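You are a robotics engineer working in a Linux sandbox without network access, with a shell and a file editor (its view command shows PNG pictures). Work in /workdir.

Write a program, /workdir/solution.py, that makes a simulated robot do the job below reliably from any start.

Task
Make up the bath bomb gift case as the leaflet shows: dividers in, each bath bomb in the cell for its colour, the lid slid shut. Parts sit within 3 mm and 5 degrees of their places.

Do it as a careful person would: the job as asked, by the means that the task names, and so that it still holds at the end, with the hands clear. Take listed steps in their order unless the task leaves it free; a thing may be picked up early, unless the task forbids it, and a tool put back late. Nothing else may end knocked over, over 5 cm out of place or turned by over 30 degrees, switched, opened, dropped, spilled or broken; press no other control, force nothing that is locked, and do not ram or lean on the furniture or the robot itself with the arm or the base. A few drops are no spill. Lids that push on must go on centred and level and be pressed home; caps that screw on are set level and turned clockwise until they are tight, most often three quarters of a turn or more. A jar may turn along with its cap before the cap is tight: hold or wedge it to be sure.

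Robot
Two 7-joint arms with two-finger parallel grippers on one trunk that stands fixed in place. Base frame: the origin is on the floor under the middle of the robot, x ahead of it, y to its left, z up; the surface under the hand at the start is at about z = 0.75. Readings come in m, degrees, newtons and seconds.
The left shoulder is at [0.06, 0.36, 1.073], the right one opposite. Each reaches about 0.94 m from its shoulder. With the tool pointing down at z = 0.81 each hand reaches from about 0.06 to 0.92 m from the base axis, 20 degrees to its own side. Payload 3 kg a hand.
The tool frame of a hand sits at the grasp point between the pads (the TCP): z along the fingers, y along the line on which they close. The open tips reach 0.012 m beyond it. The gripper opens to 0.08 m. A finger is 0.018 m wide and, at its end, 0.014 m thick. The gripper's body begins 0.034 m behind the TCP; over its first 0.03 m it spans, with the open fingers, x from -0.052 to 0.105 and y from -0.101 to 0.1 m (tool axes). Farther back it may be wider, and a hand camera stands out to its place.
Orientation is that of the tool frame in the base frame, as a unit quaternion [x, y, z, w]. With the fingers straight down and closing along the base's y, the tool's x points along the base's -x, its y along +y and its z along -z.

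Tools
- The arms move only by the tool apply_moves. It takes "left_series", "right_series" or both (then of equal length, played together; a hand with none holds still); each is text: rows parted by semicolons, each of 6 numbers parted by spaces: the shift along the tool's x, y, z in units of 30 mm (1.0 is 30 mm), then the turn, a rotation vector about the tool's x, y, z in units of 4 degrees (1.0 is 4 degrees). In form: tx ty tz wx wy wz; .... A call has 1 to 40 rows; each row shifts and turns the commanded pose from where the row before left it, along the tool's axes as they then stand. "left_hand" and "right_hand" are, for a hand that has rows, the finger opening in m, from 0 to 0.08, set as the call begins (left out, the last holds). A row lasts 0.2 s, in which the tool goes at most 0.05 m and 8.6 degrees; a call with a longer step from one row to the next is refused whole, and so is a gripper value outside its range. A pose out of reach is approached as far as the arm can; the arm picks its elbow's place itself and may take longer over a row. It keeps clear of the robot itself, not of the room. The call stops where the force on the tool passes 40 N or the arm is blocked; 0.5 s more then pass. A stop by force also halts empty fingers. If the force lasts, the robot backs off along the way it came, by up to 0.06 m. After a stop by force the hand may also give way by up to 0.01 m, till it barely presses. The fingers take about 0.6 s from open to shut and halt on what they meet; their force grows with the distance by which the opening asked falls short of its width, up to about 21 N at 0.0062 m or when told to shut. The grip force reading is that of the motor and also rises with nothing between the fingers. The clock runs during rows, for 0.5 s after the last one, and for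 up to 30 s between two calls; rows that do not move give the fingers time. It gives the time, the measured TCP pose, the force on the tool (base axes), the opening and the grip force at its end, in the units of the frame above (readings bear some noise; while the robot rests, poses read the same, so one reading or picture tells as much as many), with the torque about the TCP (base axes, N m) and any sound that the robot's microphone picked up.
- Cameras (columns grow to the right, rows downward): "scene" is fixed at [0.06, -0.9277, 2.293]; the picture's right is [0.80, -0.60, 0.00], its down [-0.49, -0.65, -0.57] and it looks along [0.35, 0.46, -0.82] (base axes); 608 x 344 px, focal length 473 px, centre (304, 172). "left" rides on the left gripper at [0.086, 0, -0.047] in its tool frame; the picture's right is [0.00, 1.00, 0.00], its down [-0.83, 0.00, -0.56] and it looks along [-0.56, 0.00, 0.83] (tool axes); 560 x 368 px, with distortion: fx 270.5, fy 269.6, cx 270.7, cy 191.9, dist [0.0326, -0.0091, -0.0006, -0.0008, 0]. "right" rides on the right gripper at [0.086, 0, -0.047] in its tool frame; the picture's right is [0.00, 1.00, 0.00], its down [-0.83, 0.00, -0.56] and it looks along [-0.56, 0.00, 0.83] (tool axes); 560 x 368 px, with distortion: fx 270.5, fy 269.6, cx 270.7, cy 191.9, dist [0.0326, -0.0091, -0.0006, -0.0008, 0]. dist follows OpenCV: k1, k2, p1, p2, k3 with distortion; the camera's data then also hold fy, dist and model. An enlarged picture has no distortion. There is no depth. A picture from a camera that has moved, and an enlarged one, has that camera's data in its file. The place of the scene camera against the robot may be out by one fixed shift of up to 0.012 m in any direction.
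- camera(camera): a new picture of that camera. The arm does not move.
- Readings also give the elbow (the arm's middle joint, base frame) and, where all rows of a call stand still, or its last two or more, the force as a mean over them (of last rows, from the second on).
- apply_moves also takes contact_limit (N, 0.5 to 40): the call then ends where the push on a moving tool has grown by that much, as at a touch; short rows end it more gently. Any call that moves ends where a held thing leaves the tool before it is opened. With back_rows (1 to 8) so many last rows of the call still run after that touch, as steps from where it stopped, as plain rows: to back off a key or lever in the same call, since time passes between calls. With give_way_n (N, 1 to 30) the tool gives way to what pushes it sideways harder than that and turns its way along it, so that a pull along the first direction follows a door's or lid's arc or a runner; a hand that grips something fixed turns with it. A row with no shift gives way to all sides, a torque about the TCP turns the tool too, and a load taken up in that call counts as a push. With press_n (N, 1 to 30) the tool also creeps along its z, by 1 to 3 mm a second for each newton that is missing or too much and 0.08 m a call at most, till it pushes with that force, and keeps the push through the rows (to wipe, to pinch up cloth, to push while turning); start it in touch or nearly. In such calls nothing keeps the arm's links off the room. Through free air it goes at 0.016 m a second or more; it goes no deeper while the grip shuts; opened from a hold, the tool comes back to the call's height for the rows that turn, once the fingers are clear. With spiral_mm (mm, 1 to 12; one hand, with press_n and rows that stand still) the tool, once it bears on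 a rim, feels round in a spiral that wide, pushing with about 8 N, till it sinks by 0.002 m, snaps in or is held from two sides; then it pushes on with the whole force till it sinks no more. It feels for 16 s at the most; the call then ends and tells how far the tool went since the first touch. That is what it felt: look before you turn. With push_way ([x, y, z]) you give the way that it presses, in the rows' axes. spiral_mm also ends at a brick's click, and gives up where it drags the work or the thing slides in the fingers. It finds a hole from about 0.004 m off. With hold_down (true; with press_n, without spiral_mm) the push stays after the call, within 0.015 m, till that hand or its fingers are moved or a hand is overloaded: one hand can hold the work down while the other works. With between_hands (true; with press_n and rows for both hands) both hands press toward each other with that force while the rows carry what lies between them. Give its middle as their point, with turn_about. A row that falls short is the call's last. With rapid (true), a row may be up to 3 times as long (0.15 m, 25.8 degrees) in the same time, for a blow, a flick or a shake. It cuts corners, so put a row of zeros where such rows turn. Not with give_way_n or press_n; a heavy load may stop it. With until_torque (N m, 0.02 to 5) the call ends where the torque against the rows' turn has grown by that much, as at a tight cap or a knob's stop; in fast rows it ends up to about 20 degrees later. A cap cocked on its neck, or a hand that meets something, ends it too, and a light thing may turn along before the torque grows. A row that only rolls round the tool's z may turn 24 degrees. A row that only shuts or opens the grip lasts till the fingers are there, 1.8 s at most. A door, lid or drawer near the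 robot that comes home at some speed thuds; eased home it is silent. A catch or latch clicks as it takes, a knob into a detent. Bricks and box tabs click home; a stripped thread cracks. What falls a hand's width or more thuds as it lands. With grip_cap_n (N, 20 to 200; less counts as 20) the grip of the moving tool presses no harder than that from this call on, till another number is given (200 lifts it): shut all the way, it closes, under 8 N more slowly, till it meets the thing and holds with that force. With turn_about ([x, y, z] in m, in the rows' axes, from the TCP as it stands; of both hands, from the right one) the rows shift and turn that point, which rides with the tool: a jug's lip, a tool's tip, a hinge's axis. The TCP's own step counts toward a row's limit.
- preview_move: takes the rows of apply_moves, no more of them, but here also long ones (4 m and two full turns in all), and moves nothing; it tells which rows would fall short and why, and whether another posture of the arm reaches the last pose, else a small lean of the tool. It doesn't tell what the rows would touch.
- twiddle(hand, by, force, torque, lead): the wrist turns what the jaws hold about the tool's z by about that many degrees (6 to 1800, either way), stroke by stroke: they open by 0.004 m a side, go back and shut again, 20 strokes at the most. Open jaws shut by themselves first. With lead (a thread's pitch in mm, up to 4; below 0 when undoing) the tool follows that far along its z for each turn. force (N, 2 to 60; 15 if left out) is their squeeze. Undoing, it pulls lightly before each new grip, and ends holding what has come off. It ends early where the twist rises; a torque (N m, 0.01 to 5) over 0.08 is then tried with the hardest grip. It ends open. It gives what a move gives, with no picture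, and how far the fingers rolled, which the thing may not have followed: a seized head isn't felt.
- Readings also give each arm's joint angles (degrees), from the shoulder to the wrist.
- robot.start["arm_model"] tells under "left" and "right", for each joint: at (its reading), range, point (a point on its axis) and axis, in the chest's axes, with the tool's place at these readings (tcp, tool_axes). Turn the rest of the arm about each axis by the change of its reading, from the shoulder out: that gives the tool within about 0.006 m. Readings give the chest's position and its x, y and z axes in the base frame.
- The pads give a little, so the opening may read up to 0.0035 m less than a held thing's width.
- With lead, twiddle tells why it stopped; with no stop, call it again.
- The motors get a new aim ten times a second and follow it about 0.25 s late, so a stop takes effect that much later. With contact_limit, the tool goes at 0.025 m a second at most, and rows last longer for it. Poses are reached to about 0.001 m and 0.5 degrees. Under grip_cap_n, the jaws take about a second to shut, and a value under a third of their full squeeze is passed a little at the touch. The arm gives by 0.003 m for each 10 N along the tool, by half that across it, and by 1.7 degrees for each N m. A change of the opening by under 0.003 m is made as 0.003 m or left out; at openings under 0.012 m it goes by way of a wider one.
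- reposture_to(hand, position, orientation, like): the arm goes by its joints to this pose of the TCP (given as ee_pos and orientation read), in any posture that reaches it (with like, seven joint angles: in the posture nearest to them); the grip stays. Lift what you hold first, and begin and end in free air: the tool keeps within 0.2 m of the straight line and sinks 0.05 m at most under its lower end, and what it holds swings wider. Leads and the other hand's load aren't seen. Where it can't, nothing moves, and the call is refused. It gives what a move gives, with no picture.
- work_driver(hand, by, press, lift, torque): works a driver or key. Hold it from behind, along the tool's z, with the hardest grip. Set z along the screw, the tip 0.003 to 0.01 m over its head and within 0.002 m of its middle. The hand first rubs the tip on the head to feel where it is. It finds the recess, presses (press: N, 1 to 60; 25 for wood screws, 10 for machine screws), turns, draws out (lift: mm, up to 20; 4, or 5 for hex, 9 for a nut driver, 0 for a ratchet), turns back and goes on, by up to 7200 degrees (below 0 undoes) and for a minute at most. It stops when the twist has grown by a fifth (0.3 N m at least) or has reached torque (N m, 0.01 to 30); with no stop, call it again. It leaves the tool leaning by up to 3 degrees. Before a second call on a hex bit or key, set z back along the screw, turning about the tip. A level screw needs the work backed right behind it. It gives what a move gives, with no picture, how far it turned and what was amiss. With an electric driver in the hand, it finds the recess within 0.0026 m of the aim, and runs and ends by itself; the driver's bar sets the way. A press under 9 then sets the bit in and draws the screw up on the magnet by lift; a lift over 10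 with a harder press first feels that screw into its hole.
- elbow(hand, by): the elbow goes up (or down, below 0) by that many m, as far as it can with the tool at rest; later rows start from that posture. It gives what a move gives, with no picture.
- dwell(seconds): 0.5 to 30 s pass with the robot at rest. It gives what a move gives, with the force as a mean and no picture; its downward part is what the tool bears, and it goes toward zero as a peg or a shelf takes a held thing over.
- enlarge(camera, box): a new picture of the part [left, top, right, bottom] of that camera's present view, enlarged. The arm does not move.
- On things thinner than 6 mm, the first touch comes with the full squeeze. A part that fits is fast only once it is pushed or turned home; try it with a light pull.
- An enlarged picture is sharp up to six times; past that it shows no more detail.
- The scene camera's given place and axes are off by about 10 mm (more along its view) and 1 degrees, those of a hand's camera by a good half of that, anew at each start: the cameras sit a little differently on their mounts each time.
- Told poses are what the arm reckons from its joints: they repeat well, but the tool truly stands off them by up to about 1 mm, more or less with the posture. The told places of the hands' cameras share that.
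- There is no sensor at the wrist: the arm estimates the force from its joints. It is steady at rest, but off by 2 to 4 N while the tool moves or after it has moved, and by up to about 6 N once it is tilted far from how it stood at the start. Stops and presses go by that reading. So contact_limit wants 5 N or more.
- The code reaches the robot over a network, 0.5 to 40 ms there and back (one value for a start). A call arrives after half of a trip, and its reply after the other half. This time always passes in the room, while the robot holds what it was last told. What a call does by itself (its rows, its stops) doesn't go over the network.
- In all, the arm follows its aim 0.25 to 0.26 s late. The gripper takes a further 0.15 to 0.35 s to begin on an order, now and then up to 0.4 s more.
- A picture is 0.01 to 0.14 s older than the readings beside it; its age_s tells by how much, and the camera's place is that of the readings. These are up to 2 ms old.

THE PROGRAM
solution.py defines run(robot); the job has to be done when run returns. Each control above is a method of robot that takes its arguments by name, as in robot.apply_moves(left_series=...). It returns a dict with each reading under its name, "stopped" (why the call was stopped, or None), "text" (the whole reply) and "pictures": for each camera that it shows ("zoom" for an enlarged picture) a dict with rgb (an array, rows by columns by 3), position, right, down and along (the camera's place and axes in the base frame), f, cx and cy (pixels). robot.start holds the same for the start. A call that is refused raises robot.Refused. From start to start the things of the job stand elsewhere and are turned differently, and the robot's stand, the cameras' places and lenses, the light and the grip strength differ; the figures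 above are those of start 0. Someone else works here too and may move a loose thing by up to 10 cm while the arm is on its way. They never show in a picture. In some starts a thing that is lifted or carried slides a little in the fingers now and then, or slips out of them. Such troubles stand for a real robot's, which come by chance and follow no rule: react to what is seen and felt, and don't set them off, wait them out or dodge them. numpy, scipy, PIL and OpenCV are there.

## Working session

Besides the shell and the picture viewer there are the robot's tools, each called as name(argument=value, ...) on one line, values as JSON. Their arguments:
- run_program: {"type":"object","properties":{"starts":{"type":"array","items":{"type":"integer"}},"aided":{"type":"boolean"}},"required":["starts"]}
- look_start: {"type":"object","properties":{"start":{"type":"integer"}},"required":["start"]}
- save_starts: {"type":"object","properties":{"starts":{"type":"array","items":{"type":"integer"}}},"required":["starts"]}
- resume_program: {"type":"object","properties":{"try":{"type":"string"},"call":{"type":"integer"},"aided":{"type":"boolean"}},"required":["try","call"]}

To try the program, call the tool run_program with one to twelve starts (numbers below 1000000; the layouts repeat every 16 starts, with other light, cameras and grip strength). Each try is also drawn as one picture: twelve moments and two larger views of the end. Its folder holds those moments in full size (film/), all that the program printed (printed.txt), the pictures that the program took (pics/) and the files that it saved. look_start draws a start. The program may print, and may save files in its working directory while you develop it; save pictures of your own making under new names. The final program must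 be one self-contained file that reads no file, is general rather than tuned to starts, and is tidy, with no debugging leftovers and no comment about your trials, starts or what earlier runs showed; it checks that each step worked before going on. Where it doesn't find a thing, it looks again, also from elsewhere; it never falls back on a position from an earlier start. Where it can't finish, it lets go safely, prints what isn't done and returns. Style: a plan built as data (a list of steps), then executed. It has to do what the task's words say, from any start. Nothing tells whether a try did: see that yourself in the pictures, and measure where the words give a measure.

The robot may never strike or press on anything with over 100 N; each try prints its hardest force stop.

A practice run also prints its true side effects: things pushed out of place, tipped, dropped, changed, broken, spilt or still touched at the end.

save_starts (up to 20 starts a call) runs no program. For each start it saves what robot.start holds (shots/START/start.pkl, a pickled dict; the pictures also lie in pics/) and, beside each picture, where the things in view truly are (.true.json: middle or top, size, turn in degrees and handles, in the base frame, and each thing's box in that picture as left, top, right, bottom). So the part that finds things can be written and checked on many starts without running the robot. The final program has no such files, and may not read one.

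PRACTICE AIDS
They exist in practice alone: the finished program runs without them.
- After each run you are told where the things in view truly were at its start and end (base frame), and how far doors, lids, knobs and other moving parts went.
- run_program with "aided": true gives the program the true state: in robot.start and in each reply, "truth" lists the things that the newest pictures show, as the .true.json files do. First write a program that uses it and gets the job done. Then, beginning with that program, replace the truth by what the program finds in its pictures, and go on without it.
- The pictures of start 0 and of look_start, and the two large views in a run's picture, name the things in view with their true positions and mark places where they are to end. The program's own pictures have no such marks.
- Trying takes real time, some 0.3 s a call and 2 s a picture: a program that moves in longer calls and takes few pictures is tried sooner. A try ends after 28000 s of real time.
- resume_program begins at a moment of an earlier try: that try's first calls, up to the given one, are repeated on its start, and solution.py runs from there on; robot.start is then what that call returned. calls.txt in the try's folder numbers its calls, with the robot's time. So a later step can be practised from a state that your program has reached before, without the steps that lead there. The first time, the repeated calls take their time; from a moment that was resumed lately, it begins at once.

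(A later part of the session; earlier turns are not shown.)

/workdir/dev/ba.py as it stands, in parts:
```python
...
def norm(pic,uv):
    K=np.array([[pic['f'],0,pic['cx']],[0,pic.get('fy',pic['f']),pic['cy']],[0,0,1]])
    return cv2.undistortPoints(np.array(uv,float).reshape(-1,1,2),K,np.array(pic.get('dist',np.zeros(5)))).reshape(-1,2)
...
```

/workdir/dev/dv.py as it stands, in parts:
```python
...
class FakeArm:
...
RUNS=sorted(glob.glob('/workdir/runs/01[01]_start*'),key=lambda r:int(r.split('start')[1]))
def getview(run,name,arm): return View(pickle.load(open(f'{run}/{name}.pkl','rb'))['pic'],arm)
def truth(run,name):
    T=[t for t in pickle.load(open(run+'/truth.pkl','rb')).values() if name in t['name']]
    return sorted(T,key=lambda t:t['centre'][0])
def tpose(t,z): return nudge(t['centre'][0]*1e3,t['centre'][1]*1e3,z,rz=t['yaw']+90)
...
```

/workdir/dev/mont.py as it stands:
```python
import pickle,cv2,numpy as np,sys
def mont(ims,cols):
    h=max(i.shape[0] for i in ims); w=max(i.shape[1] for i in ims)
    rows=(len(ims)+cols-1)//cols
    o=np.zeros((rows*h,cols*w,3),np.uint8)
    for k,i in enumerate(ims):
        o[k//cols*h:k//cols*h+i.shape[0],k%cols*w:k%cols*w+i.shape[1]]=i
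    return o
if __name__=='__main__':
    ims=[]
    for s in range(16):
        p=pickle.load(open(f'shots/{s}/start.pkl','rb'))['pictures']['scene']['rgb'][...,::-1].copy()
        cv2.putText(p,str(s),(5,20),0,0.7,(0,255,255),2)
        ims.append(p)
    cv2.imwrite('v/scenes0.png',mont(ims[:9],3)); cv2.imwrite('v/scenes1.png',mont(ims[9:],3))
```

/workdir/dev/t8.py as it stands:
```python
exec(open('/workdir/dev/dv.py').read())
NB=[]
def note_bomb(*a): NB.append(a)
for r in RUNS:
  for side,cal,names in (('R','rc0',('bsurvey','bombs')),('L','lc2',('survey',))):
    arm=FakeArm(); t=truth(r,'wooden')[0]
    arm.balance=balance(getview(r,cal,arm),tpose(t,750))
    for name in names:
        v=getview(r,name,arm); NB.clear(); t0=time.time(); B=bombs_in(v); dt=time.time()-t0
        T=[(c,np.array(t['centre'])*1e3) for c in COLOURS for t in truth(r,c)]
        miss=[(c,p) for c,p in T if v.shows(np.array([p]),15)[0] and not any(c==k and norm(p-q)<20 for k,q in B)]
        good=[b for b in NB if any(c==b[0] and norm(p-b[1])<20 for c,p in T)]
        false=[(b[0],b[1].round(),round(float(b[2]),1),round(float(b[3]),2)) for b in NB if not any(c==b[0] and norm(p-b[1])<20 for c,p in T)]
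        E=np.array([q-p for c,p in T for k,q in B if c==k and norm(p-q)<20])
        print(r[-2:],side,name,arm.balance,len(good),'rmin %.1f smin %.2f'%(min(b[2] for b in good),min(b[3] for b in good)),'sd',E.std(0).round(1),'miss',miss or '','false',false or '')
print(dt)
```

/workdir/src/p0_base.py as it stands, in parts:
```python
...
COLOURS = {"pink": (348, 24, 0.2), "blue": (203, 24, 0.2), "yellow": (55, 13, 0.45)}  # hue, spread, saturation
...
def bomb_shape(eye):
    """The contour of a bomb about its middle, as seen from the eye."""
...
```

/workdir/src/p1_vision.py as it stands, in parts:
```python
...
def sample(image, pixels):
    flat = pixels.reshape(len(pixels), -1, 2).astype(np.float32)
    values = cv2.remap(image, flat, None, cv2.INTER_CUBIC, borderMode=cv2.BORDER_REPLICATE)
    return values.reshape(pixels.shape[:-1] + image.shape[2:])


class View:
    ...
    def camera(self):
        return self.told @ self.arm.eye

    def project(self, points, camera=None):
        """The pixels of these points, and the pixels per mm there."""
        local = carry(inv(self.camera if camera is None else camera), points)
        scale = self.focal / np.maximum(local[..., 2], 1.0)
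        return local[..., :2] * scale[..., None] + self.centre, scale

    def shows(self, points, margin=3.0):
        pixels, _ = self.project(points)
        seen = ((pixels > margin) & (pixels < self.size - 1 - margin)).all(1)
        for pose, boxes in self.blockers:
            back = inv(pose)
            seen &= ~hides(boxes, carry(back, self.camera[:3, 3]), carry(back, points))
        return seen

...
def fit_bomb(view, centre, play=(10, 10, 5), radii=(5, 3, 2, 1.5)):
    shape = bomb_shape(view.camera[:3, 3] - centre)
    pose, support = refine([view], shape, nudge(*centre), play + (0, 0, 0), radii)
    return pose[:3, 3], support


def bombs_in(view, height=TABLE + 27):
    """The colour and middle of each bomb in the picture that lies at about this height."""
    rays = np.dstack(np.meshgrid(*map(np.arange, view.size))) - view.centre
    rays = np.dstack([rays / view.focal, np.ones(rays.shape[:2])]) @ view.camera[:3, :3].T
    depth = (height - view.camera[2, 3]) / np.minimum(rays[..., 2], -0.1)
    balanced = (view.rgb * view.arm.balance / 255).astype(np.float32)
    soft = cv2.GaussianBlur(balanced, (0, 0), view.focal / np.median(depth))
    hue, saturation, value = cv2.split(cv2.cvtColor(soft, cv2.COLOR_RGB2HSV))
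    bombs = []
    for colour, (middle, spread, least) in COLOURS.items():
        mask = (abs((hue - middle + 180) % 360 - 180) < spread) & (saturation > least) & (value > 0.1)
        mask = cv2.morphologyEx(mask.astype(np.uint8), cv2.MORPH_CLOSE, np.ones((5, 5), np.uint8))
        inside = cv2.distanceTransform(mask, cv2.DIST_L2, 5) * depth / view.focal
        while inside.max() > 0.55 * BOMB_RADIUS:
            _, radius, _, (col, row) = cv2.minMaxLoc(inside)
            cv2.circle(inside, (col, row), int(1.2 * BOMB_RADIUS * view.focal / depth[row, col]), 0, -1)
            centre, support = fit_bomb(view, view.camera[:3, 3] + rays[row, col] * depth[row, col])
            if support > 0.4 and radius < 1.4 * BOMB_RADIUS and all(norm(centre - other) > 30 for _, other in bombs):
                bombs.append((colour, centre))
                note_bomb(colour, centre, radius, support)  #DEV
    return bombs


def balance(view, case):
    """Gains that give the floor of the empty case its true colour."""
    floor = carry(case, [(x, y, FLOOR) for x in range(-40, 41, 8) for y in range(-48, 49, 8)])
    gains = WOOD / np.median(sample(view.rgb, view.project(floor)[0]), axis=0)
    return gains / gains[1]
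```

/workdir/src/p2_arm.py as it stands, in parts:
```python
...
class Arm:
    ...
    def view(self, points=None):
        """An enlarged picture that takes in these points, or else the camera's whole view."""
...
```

View /workdir/v/a.png

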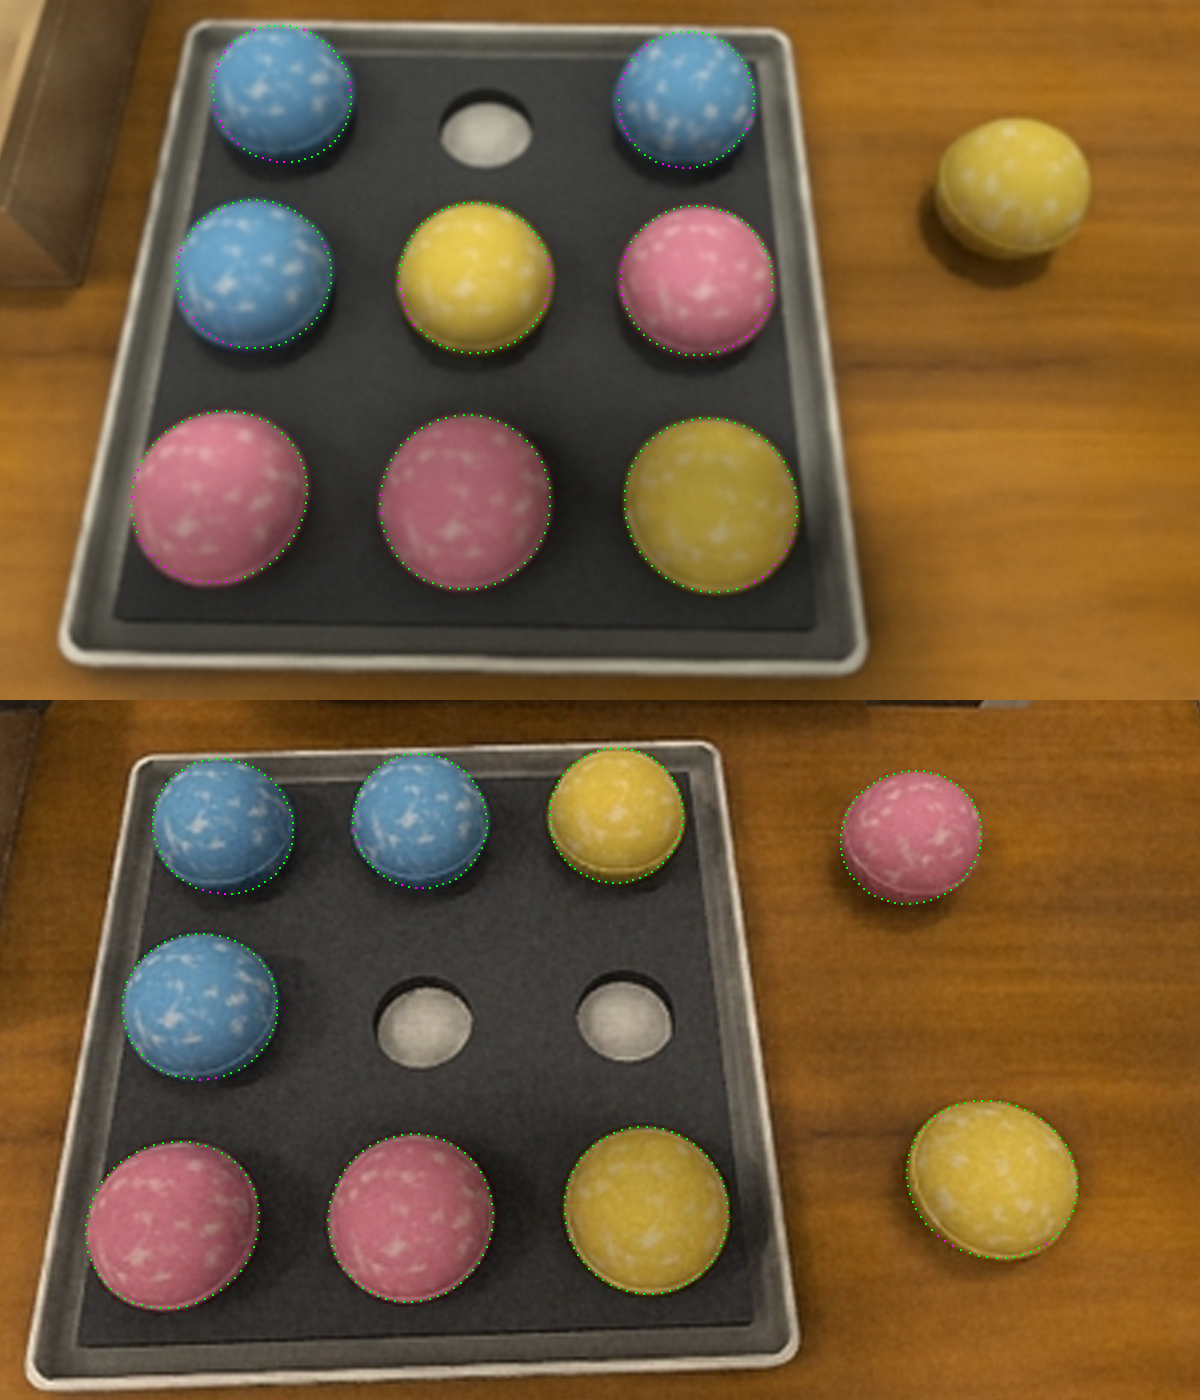

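```bash
cd /workdir; sed -i 's/if support > 0.4 and radius/if support > 0.1 and radius/' src/p1_vision.py; python3 dev/t8.py | awk '{print}' | cut -c1-220
```

```text
16 R bsurvey [1. 1. 1.] 9 rmin 20.1 smin 0.74 sd [3.  1.2 4.1] miss  false [('blue', array([ 818., -654.,  776.]), 15.8, 0.27), ('blue', array([ 814., -796.,  779.]), 15.7, 0.47), ('blue', array([ 793., -745.,  777.]), 1
16 R bombs [1. 1. 1.] 9 rmin 17.7 smin 0.31 sd [3.2 3.9 4.7] miss  false [('blue', array([ 816., -654.,  776.]), 16.5, 0.3), ('blue', array([ 775., -651.,  778.]), 15.7, 0.19), ('blue', array([ 743., -651.,  777.]), 13.9
16 L survey [0.98 1.   1.  ] 3 rmin 14.9 smin 0.40 sd [0.1 8.3 0.9] miss  false [('pink', array([638., 367., 774.]), 17.3, 0.46), ('blue', array([1105.,  163.,  777.]), 14.0, 0.37), ('yellow', array([452., -28., 775.]), 
17 R bsurvey [0.97 1.   1.07] 9 rmin 22.0 smin 0.82 sd [1.5 0.8 2.8] miss  false [('blue', array([ 794., -464.,  776.]), 17.9, 0.2), ('blue', array([ 783., -514.,  778.]), 17.7, 0.18), ('blue', array([ 764., -561.,  777.
17 R bombs [0.97 1.   1.07] 9 rmin 21.6 smin 0.74 sd [1.1 0.7 2.3] miss  false [('blue', array([ 765., -452.,  777.]), 17.0, 0.25), ('blue', array([ 732., -446.,  777.]), 15.9, 0.23), ('yellow', array([ 425., -153.,  776
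17 L survey [1. 1. 1.] 8 rmin 22.7 smin 0.39 sd [1.1 1.4 1.7] miss  false [('yellow', array([409., -20., 777.]), 12.9, 0.19), ('yellow', array([992., 412., 775.]), 12.8, 0.61)]
18 R bsurvey [0.96 1.   1.02] 9 rmin 20.6 smin 0.79 sd [0.7 0.7 1.4] miss  false [('blue', array([ 817., -545.,  780.]), 17.4, 0.45), ('blue', array([ 858., -643.,  775.]), 17.4, 0.37), ('blue', array([ 809., -589.,  778
18 R bombs [0.96 1.   1.02] 9 rmin 20.8 smin 0.87 sd [0.6 0.9 1.4] miss  false [('blue', array([ 826., -592.,  777.]), 23.3, 0.25), ('blue', array([ 825., -537.,  777.]), 16.9, 0.29), ('blue', array([ 862., -548.,  778.]
18 L survey [1.03 1.   0.98] 6 rmin 21.9 smin 0.74 sd [2.7 1.8 2. ] miss  false [('blue', array([1078.,  299.,  774.]), 13.7, 0.55), ('yellow', array([1076.,  246.,  775.]), 14.7, 0.51), ('yellow', array([448., -76., 776
19 R bsurvey [0.98 1.   1.04] 9 rmin 20.9 smin 0.79 sd [0.7 0.2 1.7] miss  false [('blue', array([ 853., -619.,  777.]), 20.7, 0.34), ('blue', array([ 829., -513.,  778.]), 18.0, 0.3), ('blue', array([ 816., -561.,  777.
19 R bombs [0.98 1.   1.04] 9 rmin 21.4 smin 0.84 sd [0.6 0.5 1.8] miss  false [('blue', array([ 756., -497.,  778.]), 17.1, 0.5), ('blue', array([ 815., -499.,  778.]), 16.9, 0.32), ('yellow', array([ 462., -201.,  777.
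19 L survey [0.99 1.   1.  ] 8 rmin 22.2 smin 0.63 sd [1.2 1.4 1.3] miss  false [('blue', array([1094.,  359.,  779.]), 12.8, 0.41), ('yellow', array([448., -60., 779.]), 26.2, 0.24), ('yellow', array([ 433., -131.,  778
20 R bsurvey [0.98 1.   1.04] 9 rmin 16.9 smin 0.52 sd [2.3 2.2 2.5] miss  false [('pink', array([1262., -607.,  779.]), 13.8, 0.44), ('pink', array([1203., -576.,  778.]), 13.1, 0.39), ('blue', array([ 824., -510.,  778
20 R bombs [0.98 1.   1.04] 9 rmin 20.2 smin 0.74 sd [0.9 0.9 1.8] miss  false [('blue', array([ 848., -506.,  777.]), 28.3, 0.55), ('blue', array([ 815., -491.,  777.]), 18.5, 0.4), ('blue', array([ 845., -449.,  778.])
20 L survey [1.   1.   0.96] 8 rmin 19.5 smin 0.71 sd [2.1 2.  2.7] miss  false [('pink', array([1107., -554.,  776.]), 13.0, 0.95), ('yellow', array([454., -32., 777.]), 20.6, 0.19), ('yellow', array([455., -68., 777.])
21 R bsurvey [1.02 1.   1.01] 9 rmin 22.3 smin 0.51 sd [5.6 3.5 5.7] miss  false [('blue', array([ 818., -509.,  776.]), 18.1, 0.27), ('blue', array([ 824., -566.,  777.]), 17.8, 0.32), ('blue', array([ 827., -613.,  778
21 R bombs [1.02 1.   1.01] 9 rmin 22.9 smin 0.42 sd [5.8 4.8 6.3] miss  false [('blue', array([ 805., -518.,  778.]), 25.9, 0.27), ('blue', array([ 853., -516.,  778.]), 17.9, 0.35), ('blue', array([ 769., -504.,  777.]
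21 L survey [0.98 1.   1.02] 8 rmin 21.7 smin 0.65 sd [1.2 3.5 1.4] miss  false [('blue', array([1109.,  319.,  776.]), 13.0, 0.3), ('yellow', array([440., -77., 777.]), 28.7, 0.21), ('yellow', array([452.,  -7., 777.]),
22 R bsurvey [1.03 1.   1.01] 9 rmin 19.1 smin 0.76 sd [0.6 1.4 2.2] miss  false [('blue', array([ 708., -735.,  777.]), 18.7, 0.32), ('blue', array([ 728., -597.,  776.]), 16.2, 0.28), ('blue', array([ 704., -685.,  775
22 R bombs [1.03 1.   1.01] 9 rmin 16.0 smin 0.50 sd [0.4 2.1 4.3] miss  false [('blue', array([ 753., -639.,  777.]), 20.6, 0.59), ('blue', array([ 723., -586.,  775.]), 15.9, 0.32), ('blue', array([ 659., -585.,  777.]
22 L survey [0.89 1.   1.02] 4 rmin 21.3 smin 0.51 sd [2.  2.6 0.8] miss  false [('blue', array([ 560., -249.,  777.]), 14.7, 0.58), ('blue', array([963., 227., 775.]), 12.4, 0.36), ('yellow', array([961., 175., 776.]), 
23 R bsurvey [0.99 1.   1.01] 9 rmin 19.9 smin 0.74 sd [2.  0.7 2.6] miss  false [('blue', array([ 818., -500.,  776.]), 17.3, 0.26), ('blue', array([ 816., -545.,  778.]), 16.9, 0.1), ('blue', array([ 796., -592.,  778.
23 R bombs [0.99 1.   1.01] 9 rmin 20.5 smin 0.79 sd [1.3 1.1 2.2] miss  false [('blue', array([ 832., -552.,  776.]), 30.9, 0.39), ('blue', array([ 796., -537.,  776.]), 21.0, 0.3), ('blue', array([ 830., -495.,  776.])
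23 L survey [0.97 1.   1.  ] 8 rmin 21.7 smin 0.61 sd [0.8 1.1 1. ] miss  false [('blue', array([1082.,  392.,  774.]), 12.8, 0.49), ('yellow', array([450., -78., 776.]), 29.6, 0.17), ('yellow', array([ 444., -135.,  776
24 R bsurvey [1.05 1.   0.97] 9 rmin 18.6 smin 0.71 sd [2.4 0.7 1.6] miss  false [('blue', array([ 836., -546.,  778.]), 16.1, 0.46), ('blue', array([ 849., -637.,  778.]), 16.0, 0.39), ('blue', array([ 827., -588.,  777
24 R bombs [1.05 1.   0.97] 9 rmin 20.1 smin 0.86 sd [1.5 1.1 2.1] miss  false [('blue', array([ 884., -601.,  777.]), 25.7, 0.49), ('blue', array([ 852., -585.,  778.]), 16.7, 0.43), ('blue', array([ 866., -539.,  776.]
24 L survey [1.04 1.   0.95] 7 rmin 14.7 smin 0.39 sd [2.1 6.6 1.1] miss  false [('blue', array([1149.,  346.,  776.]), 13.4, 0.36), ('yellow', array([487., -66., 776.]), 24.7, 0.16), ('yellow', array([494., 132., 777.])
25 R bsurvey [1.06 1.   0.96] 9 rmin 19.6 smin 0.69 sd [2.6 1.1 1.6] miss  false [('blue', array([ 882., -515.,  777.]), 17.9, 0.3), ('blue', array([ 850., -605.,  777.]), 17.6, 0.3), ('blue', array([ 839., -512.,  777.]
25 R bombs [1.06 1.   0.96] 9 rmin 20.1 smin 0.78 sd [1.4 0.7 1.8] miss  false [('blue', array([ 812., -507.,  776.]), 21.2, 0.43), ('blue', array([ 882., -507.,  778.]), 17.4, 0.16), ('blue', array([ 845., -501.,  777.]
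25 L survey [1.05 1.   0.95] 8 rmin 22.1 smin 0.56 sd [1.1 1.1 0.4] miss  false [('yellow', array([477., -70., 778.]), 27.2, 0.13), ('yellow', array([490., 144., 776.]), 16.5, 0.34), ('yellow', array([489.,  -8., 777.]),
26 R bsurvey [1.02 1.   0.99] 9 rmin 18.8 smin 0.73 sd [1.3 0.5 2. ] miss  false [('blue', array([ 929., -704.,  777.]), 15.7, 0.33), ('blue', array([ 921., -754.,  775.]), 15.6, 0.28), ('blue', array([ 877., -654.,  776
26 R bombs [1.02 1.   0.99] 9 rmin 14.5 smin 0.41 sd [0.5 3.  3. ] miss  false [('blue', array([ 912., -652.,  776.]), 17.3, 0.22), ('blue', array([ 880., -650.,  777.]), 15.7, 0.24), ('blue', array([ 914., -701.,  778.]
26 L survey [1.04 1.   0.96] 5 rmin 14.5 smin 0.40 sd [3.2 8.  1.7] miss  false [('pink', array([673., 360., 776.]), 20.5, 0.53), ('blue', array([1234.,  152.,  777.]), 14.3, 0.35), ('yellow', array([1230.,   99.,  776.]
27 R bsurvey [0.98 1.   0.96] 9 rmin 20.3 smin 0.77 sd [1.3 0.6 3.2] miss  false [('blue', array([ 722., -466.,  776.]), 17.8, 0.3), ('blue', array([ 717., -563.,  778.]), 17.4, 0.23), ('blue', array([ 714., -519.,  777.
27 R bombs [0.98 1.   0.96] 9 rmin 20.8 smin 0.71 sd [1.1 0.8 2.6] miss  false [('blue', array([ 651., -455.,  778.]), 19.8, 0.35), ('blue', array([ 719., -452.,  777.]), 16.3, 0.17), ('blue', array([ 685., -451.,  777.]
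27 L survey [1.04 1.   0.93] 7 rmin 23.3 smin 0.43 sd [1.2 4.  2.4] miss  false [('yellow', array([971., 360., 777.]), 13.5, 0.39)]
28 R bsurvey [1.02 1.   0.99] 9 rmin 17.4 smin 0.53 sd [0.8 1.5 3.2] miss  false [('blue', array([ 816., -501.,  778.]), 16.9, 0.19), ('blue', array([ 817., -551.,  777.]), 16.9, 0.26), ('blue', array([ 803., -594.,  777
28 R bombs [1.02 1.   0.99] 9 rmin 19.4 smin 0.86 sd [0.5 1.1 1.6] miss  false [('blue', array([ 845., -550.,  776.]), 29.4, 0.36), ('blue', array([ 808., -535.,  776.]), 19.8, 0.38), ('blue', array([ 843., -494.,  777.]
28 L survey [1.01 1.   0.98] 7 rmin 21.2 smin 0.63 sd [1.7 2.2 2. ] miss  false [('blue', array([1076.,  345.,  777.]), 12.7, 0.34), ('yellow', array([450., -63., 778.]), 24.7, 0.2), ('yellow', array([ 437., -132.,  777.
29 R bsurvey [1.02 1.   0.96] 9 rmin 21.8 smin 0.74 sd [1.2 1.7 4.1] miss  false [('blue', array([ 726., -463.,  776.]), 18.2, 0.29), ('blue', array([ 718., -516.,  777.]), 18.0, 0.31), ('blue', array([ 719., -563.,  777
29 R bombs [1.02 1.   0.96] 9 rmin 21.4 smin 0.72 sd [0.9 0.6 2.5] miss  false [('blue', array([ 706., -450.,  776.]), 16.6, 0.36), ('blue', array([ 675., -451.,  777.]), 15.8, 0.25), ('blue', array([ 729., -504.,  777.]
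29 L survey [1.   1.   0.96] 7 rmin 21.5 smin 0.64 sd [1.1 2.4 3.3] miss  false 
30 R bsurvey [1.03 1.   0.96] 9 rmin 20.6 smin 0.66 sd [3.2 1.3 3. ] miss  false [('blue', array([ 844., -813.,  778.]), 17.1, 0.53), ('blue', array([ 871., -766.,  776.]), 16.9, 0.3), ('blue', array([ 835., -663.,  776.
30 R bombs [1.03 1.   0.96] 9 rmin 19.1 smin 0.73 sd [2.9 3.4 3.9] miss  false [('blue', array([ 774., -715.,  778.]), 24.6, 0.34), ('blue', array([ 820., -708.,  776.]), 17.0, 0.5), ('blue', array([ 777., -657.,  775.])
30 L survey [1.05 1.   0.94] 1 rmin 23.0 smin 0.53 sd [0. 0. 0.] miss  false [('pink', array([634., 364., 778.]), 16.9, 0.35), ('blue', array([1096.,  166.,  775.]), 13.9, 0.37), ('yellow', array([ 448., -106.,  778.]), 
31 R bsurvey [1.04 1.   0.96] 9 rmin 18.4 smin 0.51 sd [3.7 1.5 3.5] miss  false [('blue', array([ 803., -794.,  777.]), 16.8, 0.37), ('blue', array([ 825., -650.,  777.]), 16.0, 0.28), ('blue', array([ 823., -694.,  776
31 R bombs [1.04 1.   0.96] 9 rmin 20.1 smin 0.50 sd [3.3 1.7 2.9] miss  false [('blue', array([ 825., -699.,  776.]), 22.5, 0.47), ('blue', array([ 821., -649.,  776.]), 17.8, 0.2), ('blue', array([ 790., -645.,  775.])
31 L survey [1.1  1.   0.91] 2 rmin 22.8 smin 0.79 sd [2.1 3.4 1.5] miss  false [('pink', array([629., 357., 774.]), 17.4, 0.55), ('blue', array([1078.,  175.,  775.]), 14.2, 0.54), ('yellow', array([ 444., -125.,  777.]
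0.20708560943603516
```

```bash
cd /workdir; python3 - <<'E'
p='src/p1_vision.py'; s=open(p).read()
a=s.index("            centre, support = fit_bomb(view, view.camera"); b=s.index("    return bombs")
s=s[:a]+'''            centre, support = fit_bomb(view, view.camera[:3, 3] + rays[row, col] * depth[row, col])
            ring = bomb_shape(view.camera[:3, 3] - centre).points
            within, around = (sample(mask, view.project(centre + k * ring)[0]).mean() for k in (0.75, 1.25))
            note_bomb(colour, centre, radius, support, within, around, hue[row, col], saturation[row, col], value[row, col] / np.percentile(value, 90))  #DEV
            if support + within - around > 1.0 and all(norm(centre - other) > 30 for _, other in bombs):
                bombs.append((colour, centre))
'''+s[b:]
open(p,'w').write(s)
E
cat > dev/t8.py <<'E'
exec(open('/workdir/dev/dv.py').read())
NB=[];G={};F={}
def note_bomb(*a): NB.append(a)
nm=nf=0
for r in RUNS:
  for side,cal,names in (('R','rc0',('bsurvey','bombs')),('L','lc2',('survey',))):
    arm=FakeArm(); t=truth(r,'wooden')[0]
    arm.balance=balance(getview(r,cal,arm),tpose(t,750))
    for name in names:
        v=getview(r,name,arm); NB.clear(); B=bombs_in(v)
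        T=[(c,np.array(t['centre'])*1e3) for c in COLOURS for t in truth(r,c)]
        for b in NB:
            if not v.shows(np.array([b[1]]),20)[0]: continue
            (G if any(c==b[0] and norm(p-b[1])<20 for c,p in T) else F).setdefault(b[0],[]).append(list(b[2:])+[b[3]+b[4]-b[5]])
        miss=[(c,p) for c,p in T if v.shows(np.array([p]),20)[0] and not any(c==k and norm(p-q)<20 for k,q in B)]
        false=[(k,q.round()) for k,q in B if not any(c==k and norm(p-q)<20 for c,p in T)]
        if miss or false: print(r[-2:],side,name,'miss',miss,'false',false)
for c in COLOURS:
    for n,D in (('good',G),('false',F)):
        if c in D: print(c,n,len(D[c])); print(np.percentile(np.array(D[c]),[0,5,95,100],axis=0))
E
python3 dev/t8.py | cut -c1-200
```

```text
16 L survey miss [] false [('pink', array([638., 367., 774.]))]
19 L survey miss [] false [('yellow', array([1113., -543.,  776.]))]
20 L survey miss [] false [('pink', array([1107., -554.,  776.]))]
24 L survey miss [] false [('yellow', array([494., 132., 777.]))]
25 R bombs miss [] false [('blue', array([ 812., -507.,  776.]))]
26 R bombs miss [('yellow', array([ 849., -512.,  772.]))] false []
26 L survey miss [] false [('pink', array([673., 360., 776.]))]
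31 L survey miss [] false [('pink', array([629., 357., 774.]))]
pink good 121
[[ 20.18   0.42   1.     0.   348.76   0.27   0.88   1.42]
 [ 21.27   0.73   1.     0.   349.78   0.3    1.     1.72]
 [ 25.48   1.     1.     0.05 356.87   0.4    1.29   2.  ]
 [ 26.18   1.     1.     0.1  358.     0.41   1.35   2.  ]]
pink false 4
[[16.9   0.35  0.72  0.12  8.03  0.87  0.47  0.95]
 [16.97  0.36  0.75  0.12  8.08  0.88  0.47  0.99]
 [20.06  0.55  0.99  0.22  9.05  0.92  0.51  1.37]
 [20.53  0.55  1.    0.23  9.07  0.92  0.52  1.38]]
blue good 134
[[ 12.79   0.48   0.7    0.   197.01   0.22   0.5    0.58]
 [ 21.58   0.61   1.     0.   198.86   0.27   0.86   1.57]
 [ 24.33   0.94   1.     0.11 204.28   0.45   1.1    1.94]
 [ 24.62   1.     1.     0.6  204.91   0.47   1.15   2.  ]]
blue false 210
[[ 12.44   0.1    0.     0.   194.86   0.33   0.61  -0.09]
 [ 12.89   0.21   0.27   0.22 217.33   0.37   0.64   0.01]
 [ 17.7    0.43   0.78   0.73 222.06   0.54   0.75   0.73]
 [ 20.72   0.55   0.97   0.77 223.19   0.58   0.78   0.84]]
yellow good 111
[[14.55  0.31  0.32  0.   44.86  0.46  0.96  0.71]
 [18.5   0.53  0.91  0.   45.8   0.48  1.05  1.5 ]
 [24.31  1.    1.    0.   49.67  0.68  1.3   2.  ]
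 [25.47  1.    1.    0.02 61.99  0.7   1.35  2.  ]]
yellow false 130
[[12.38  0.13  0.    0.   39.56  0.37  0.27  0.1 ]
 [12.57  0.15  0.    0.   41.72  0.45  0.31  0.28]
 [28.24  0.48  1.    0.83 46.66  0.72  1.    0.84]
 [33.36  0.61  1.    0.97 63.24  0.73  1.04  1.05]]
```

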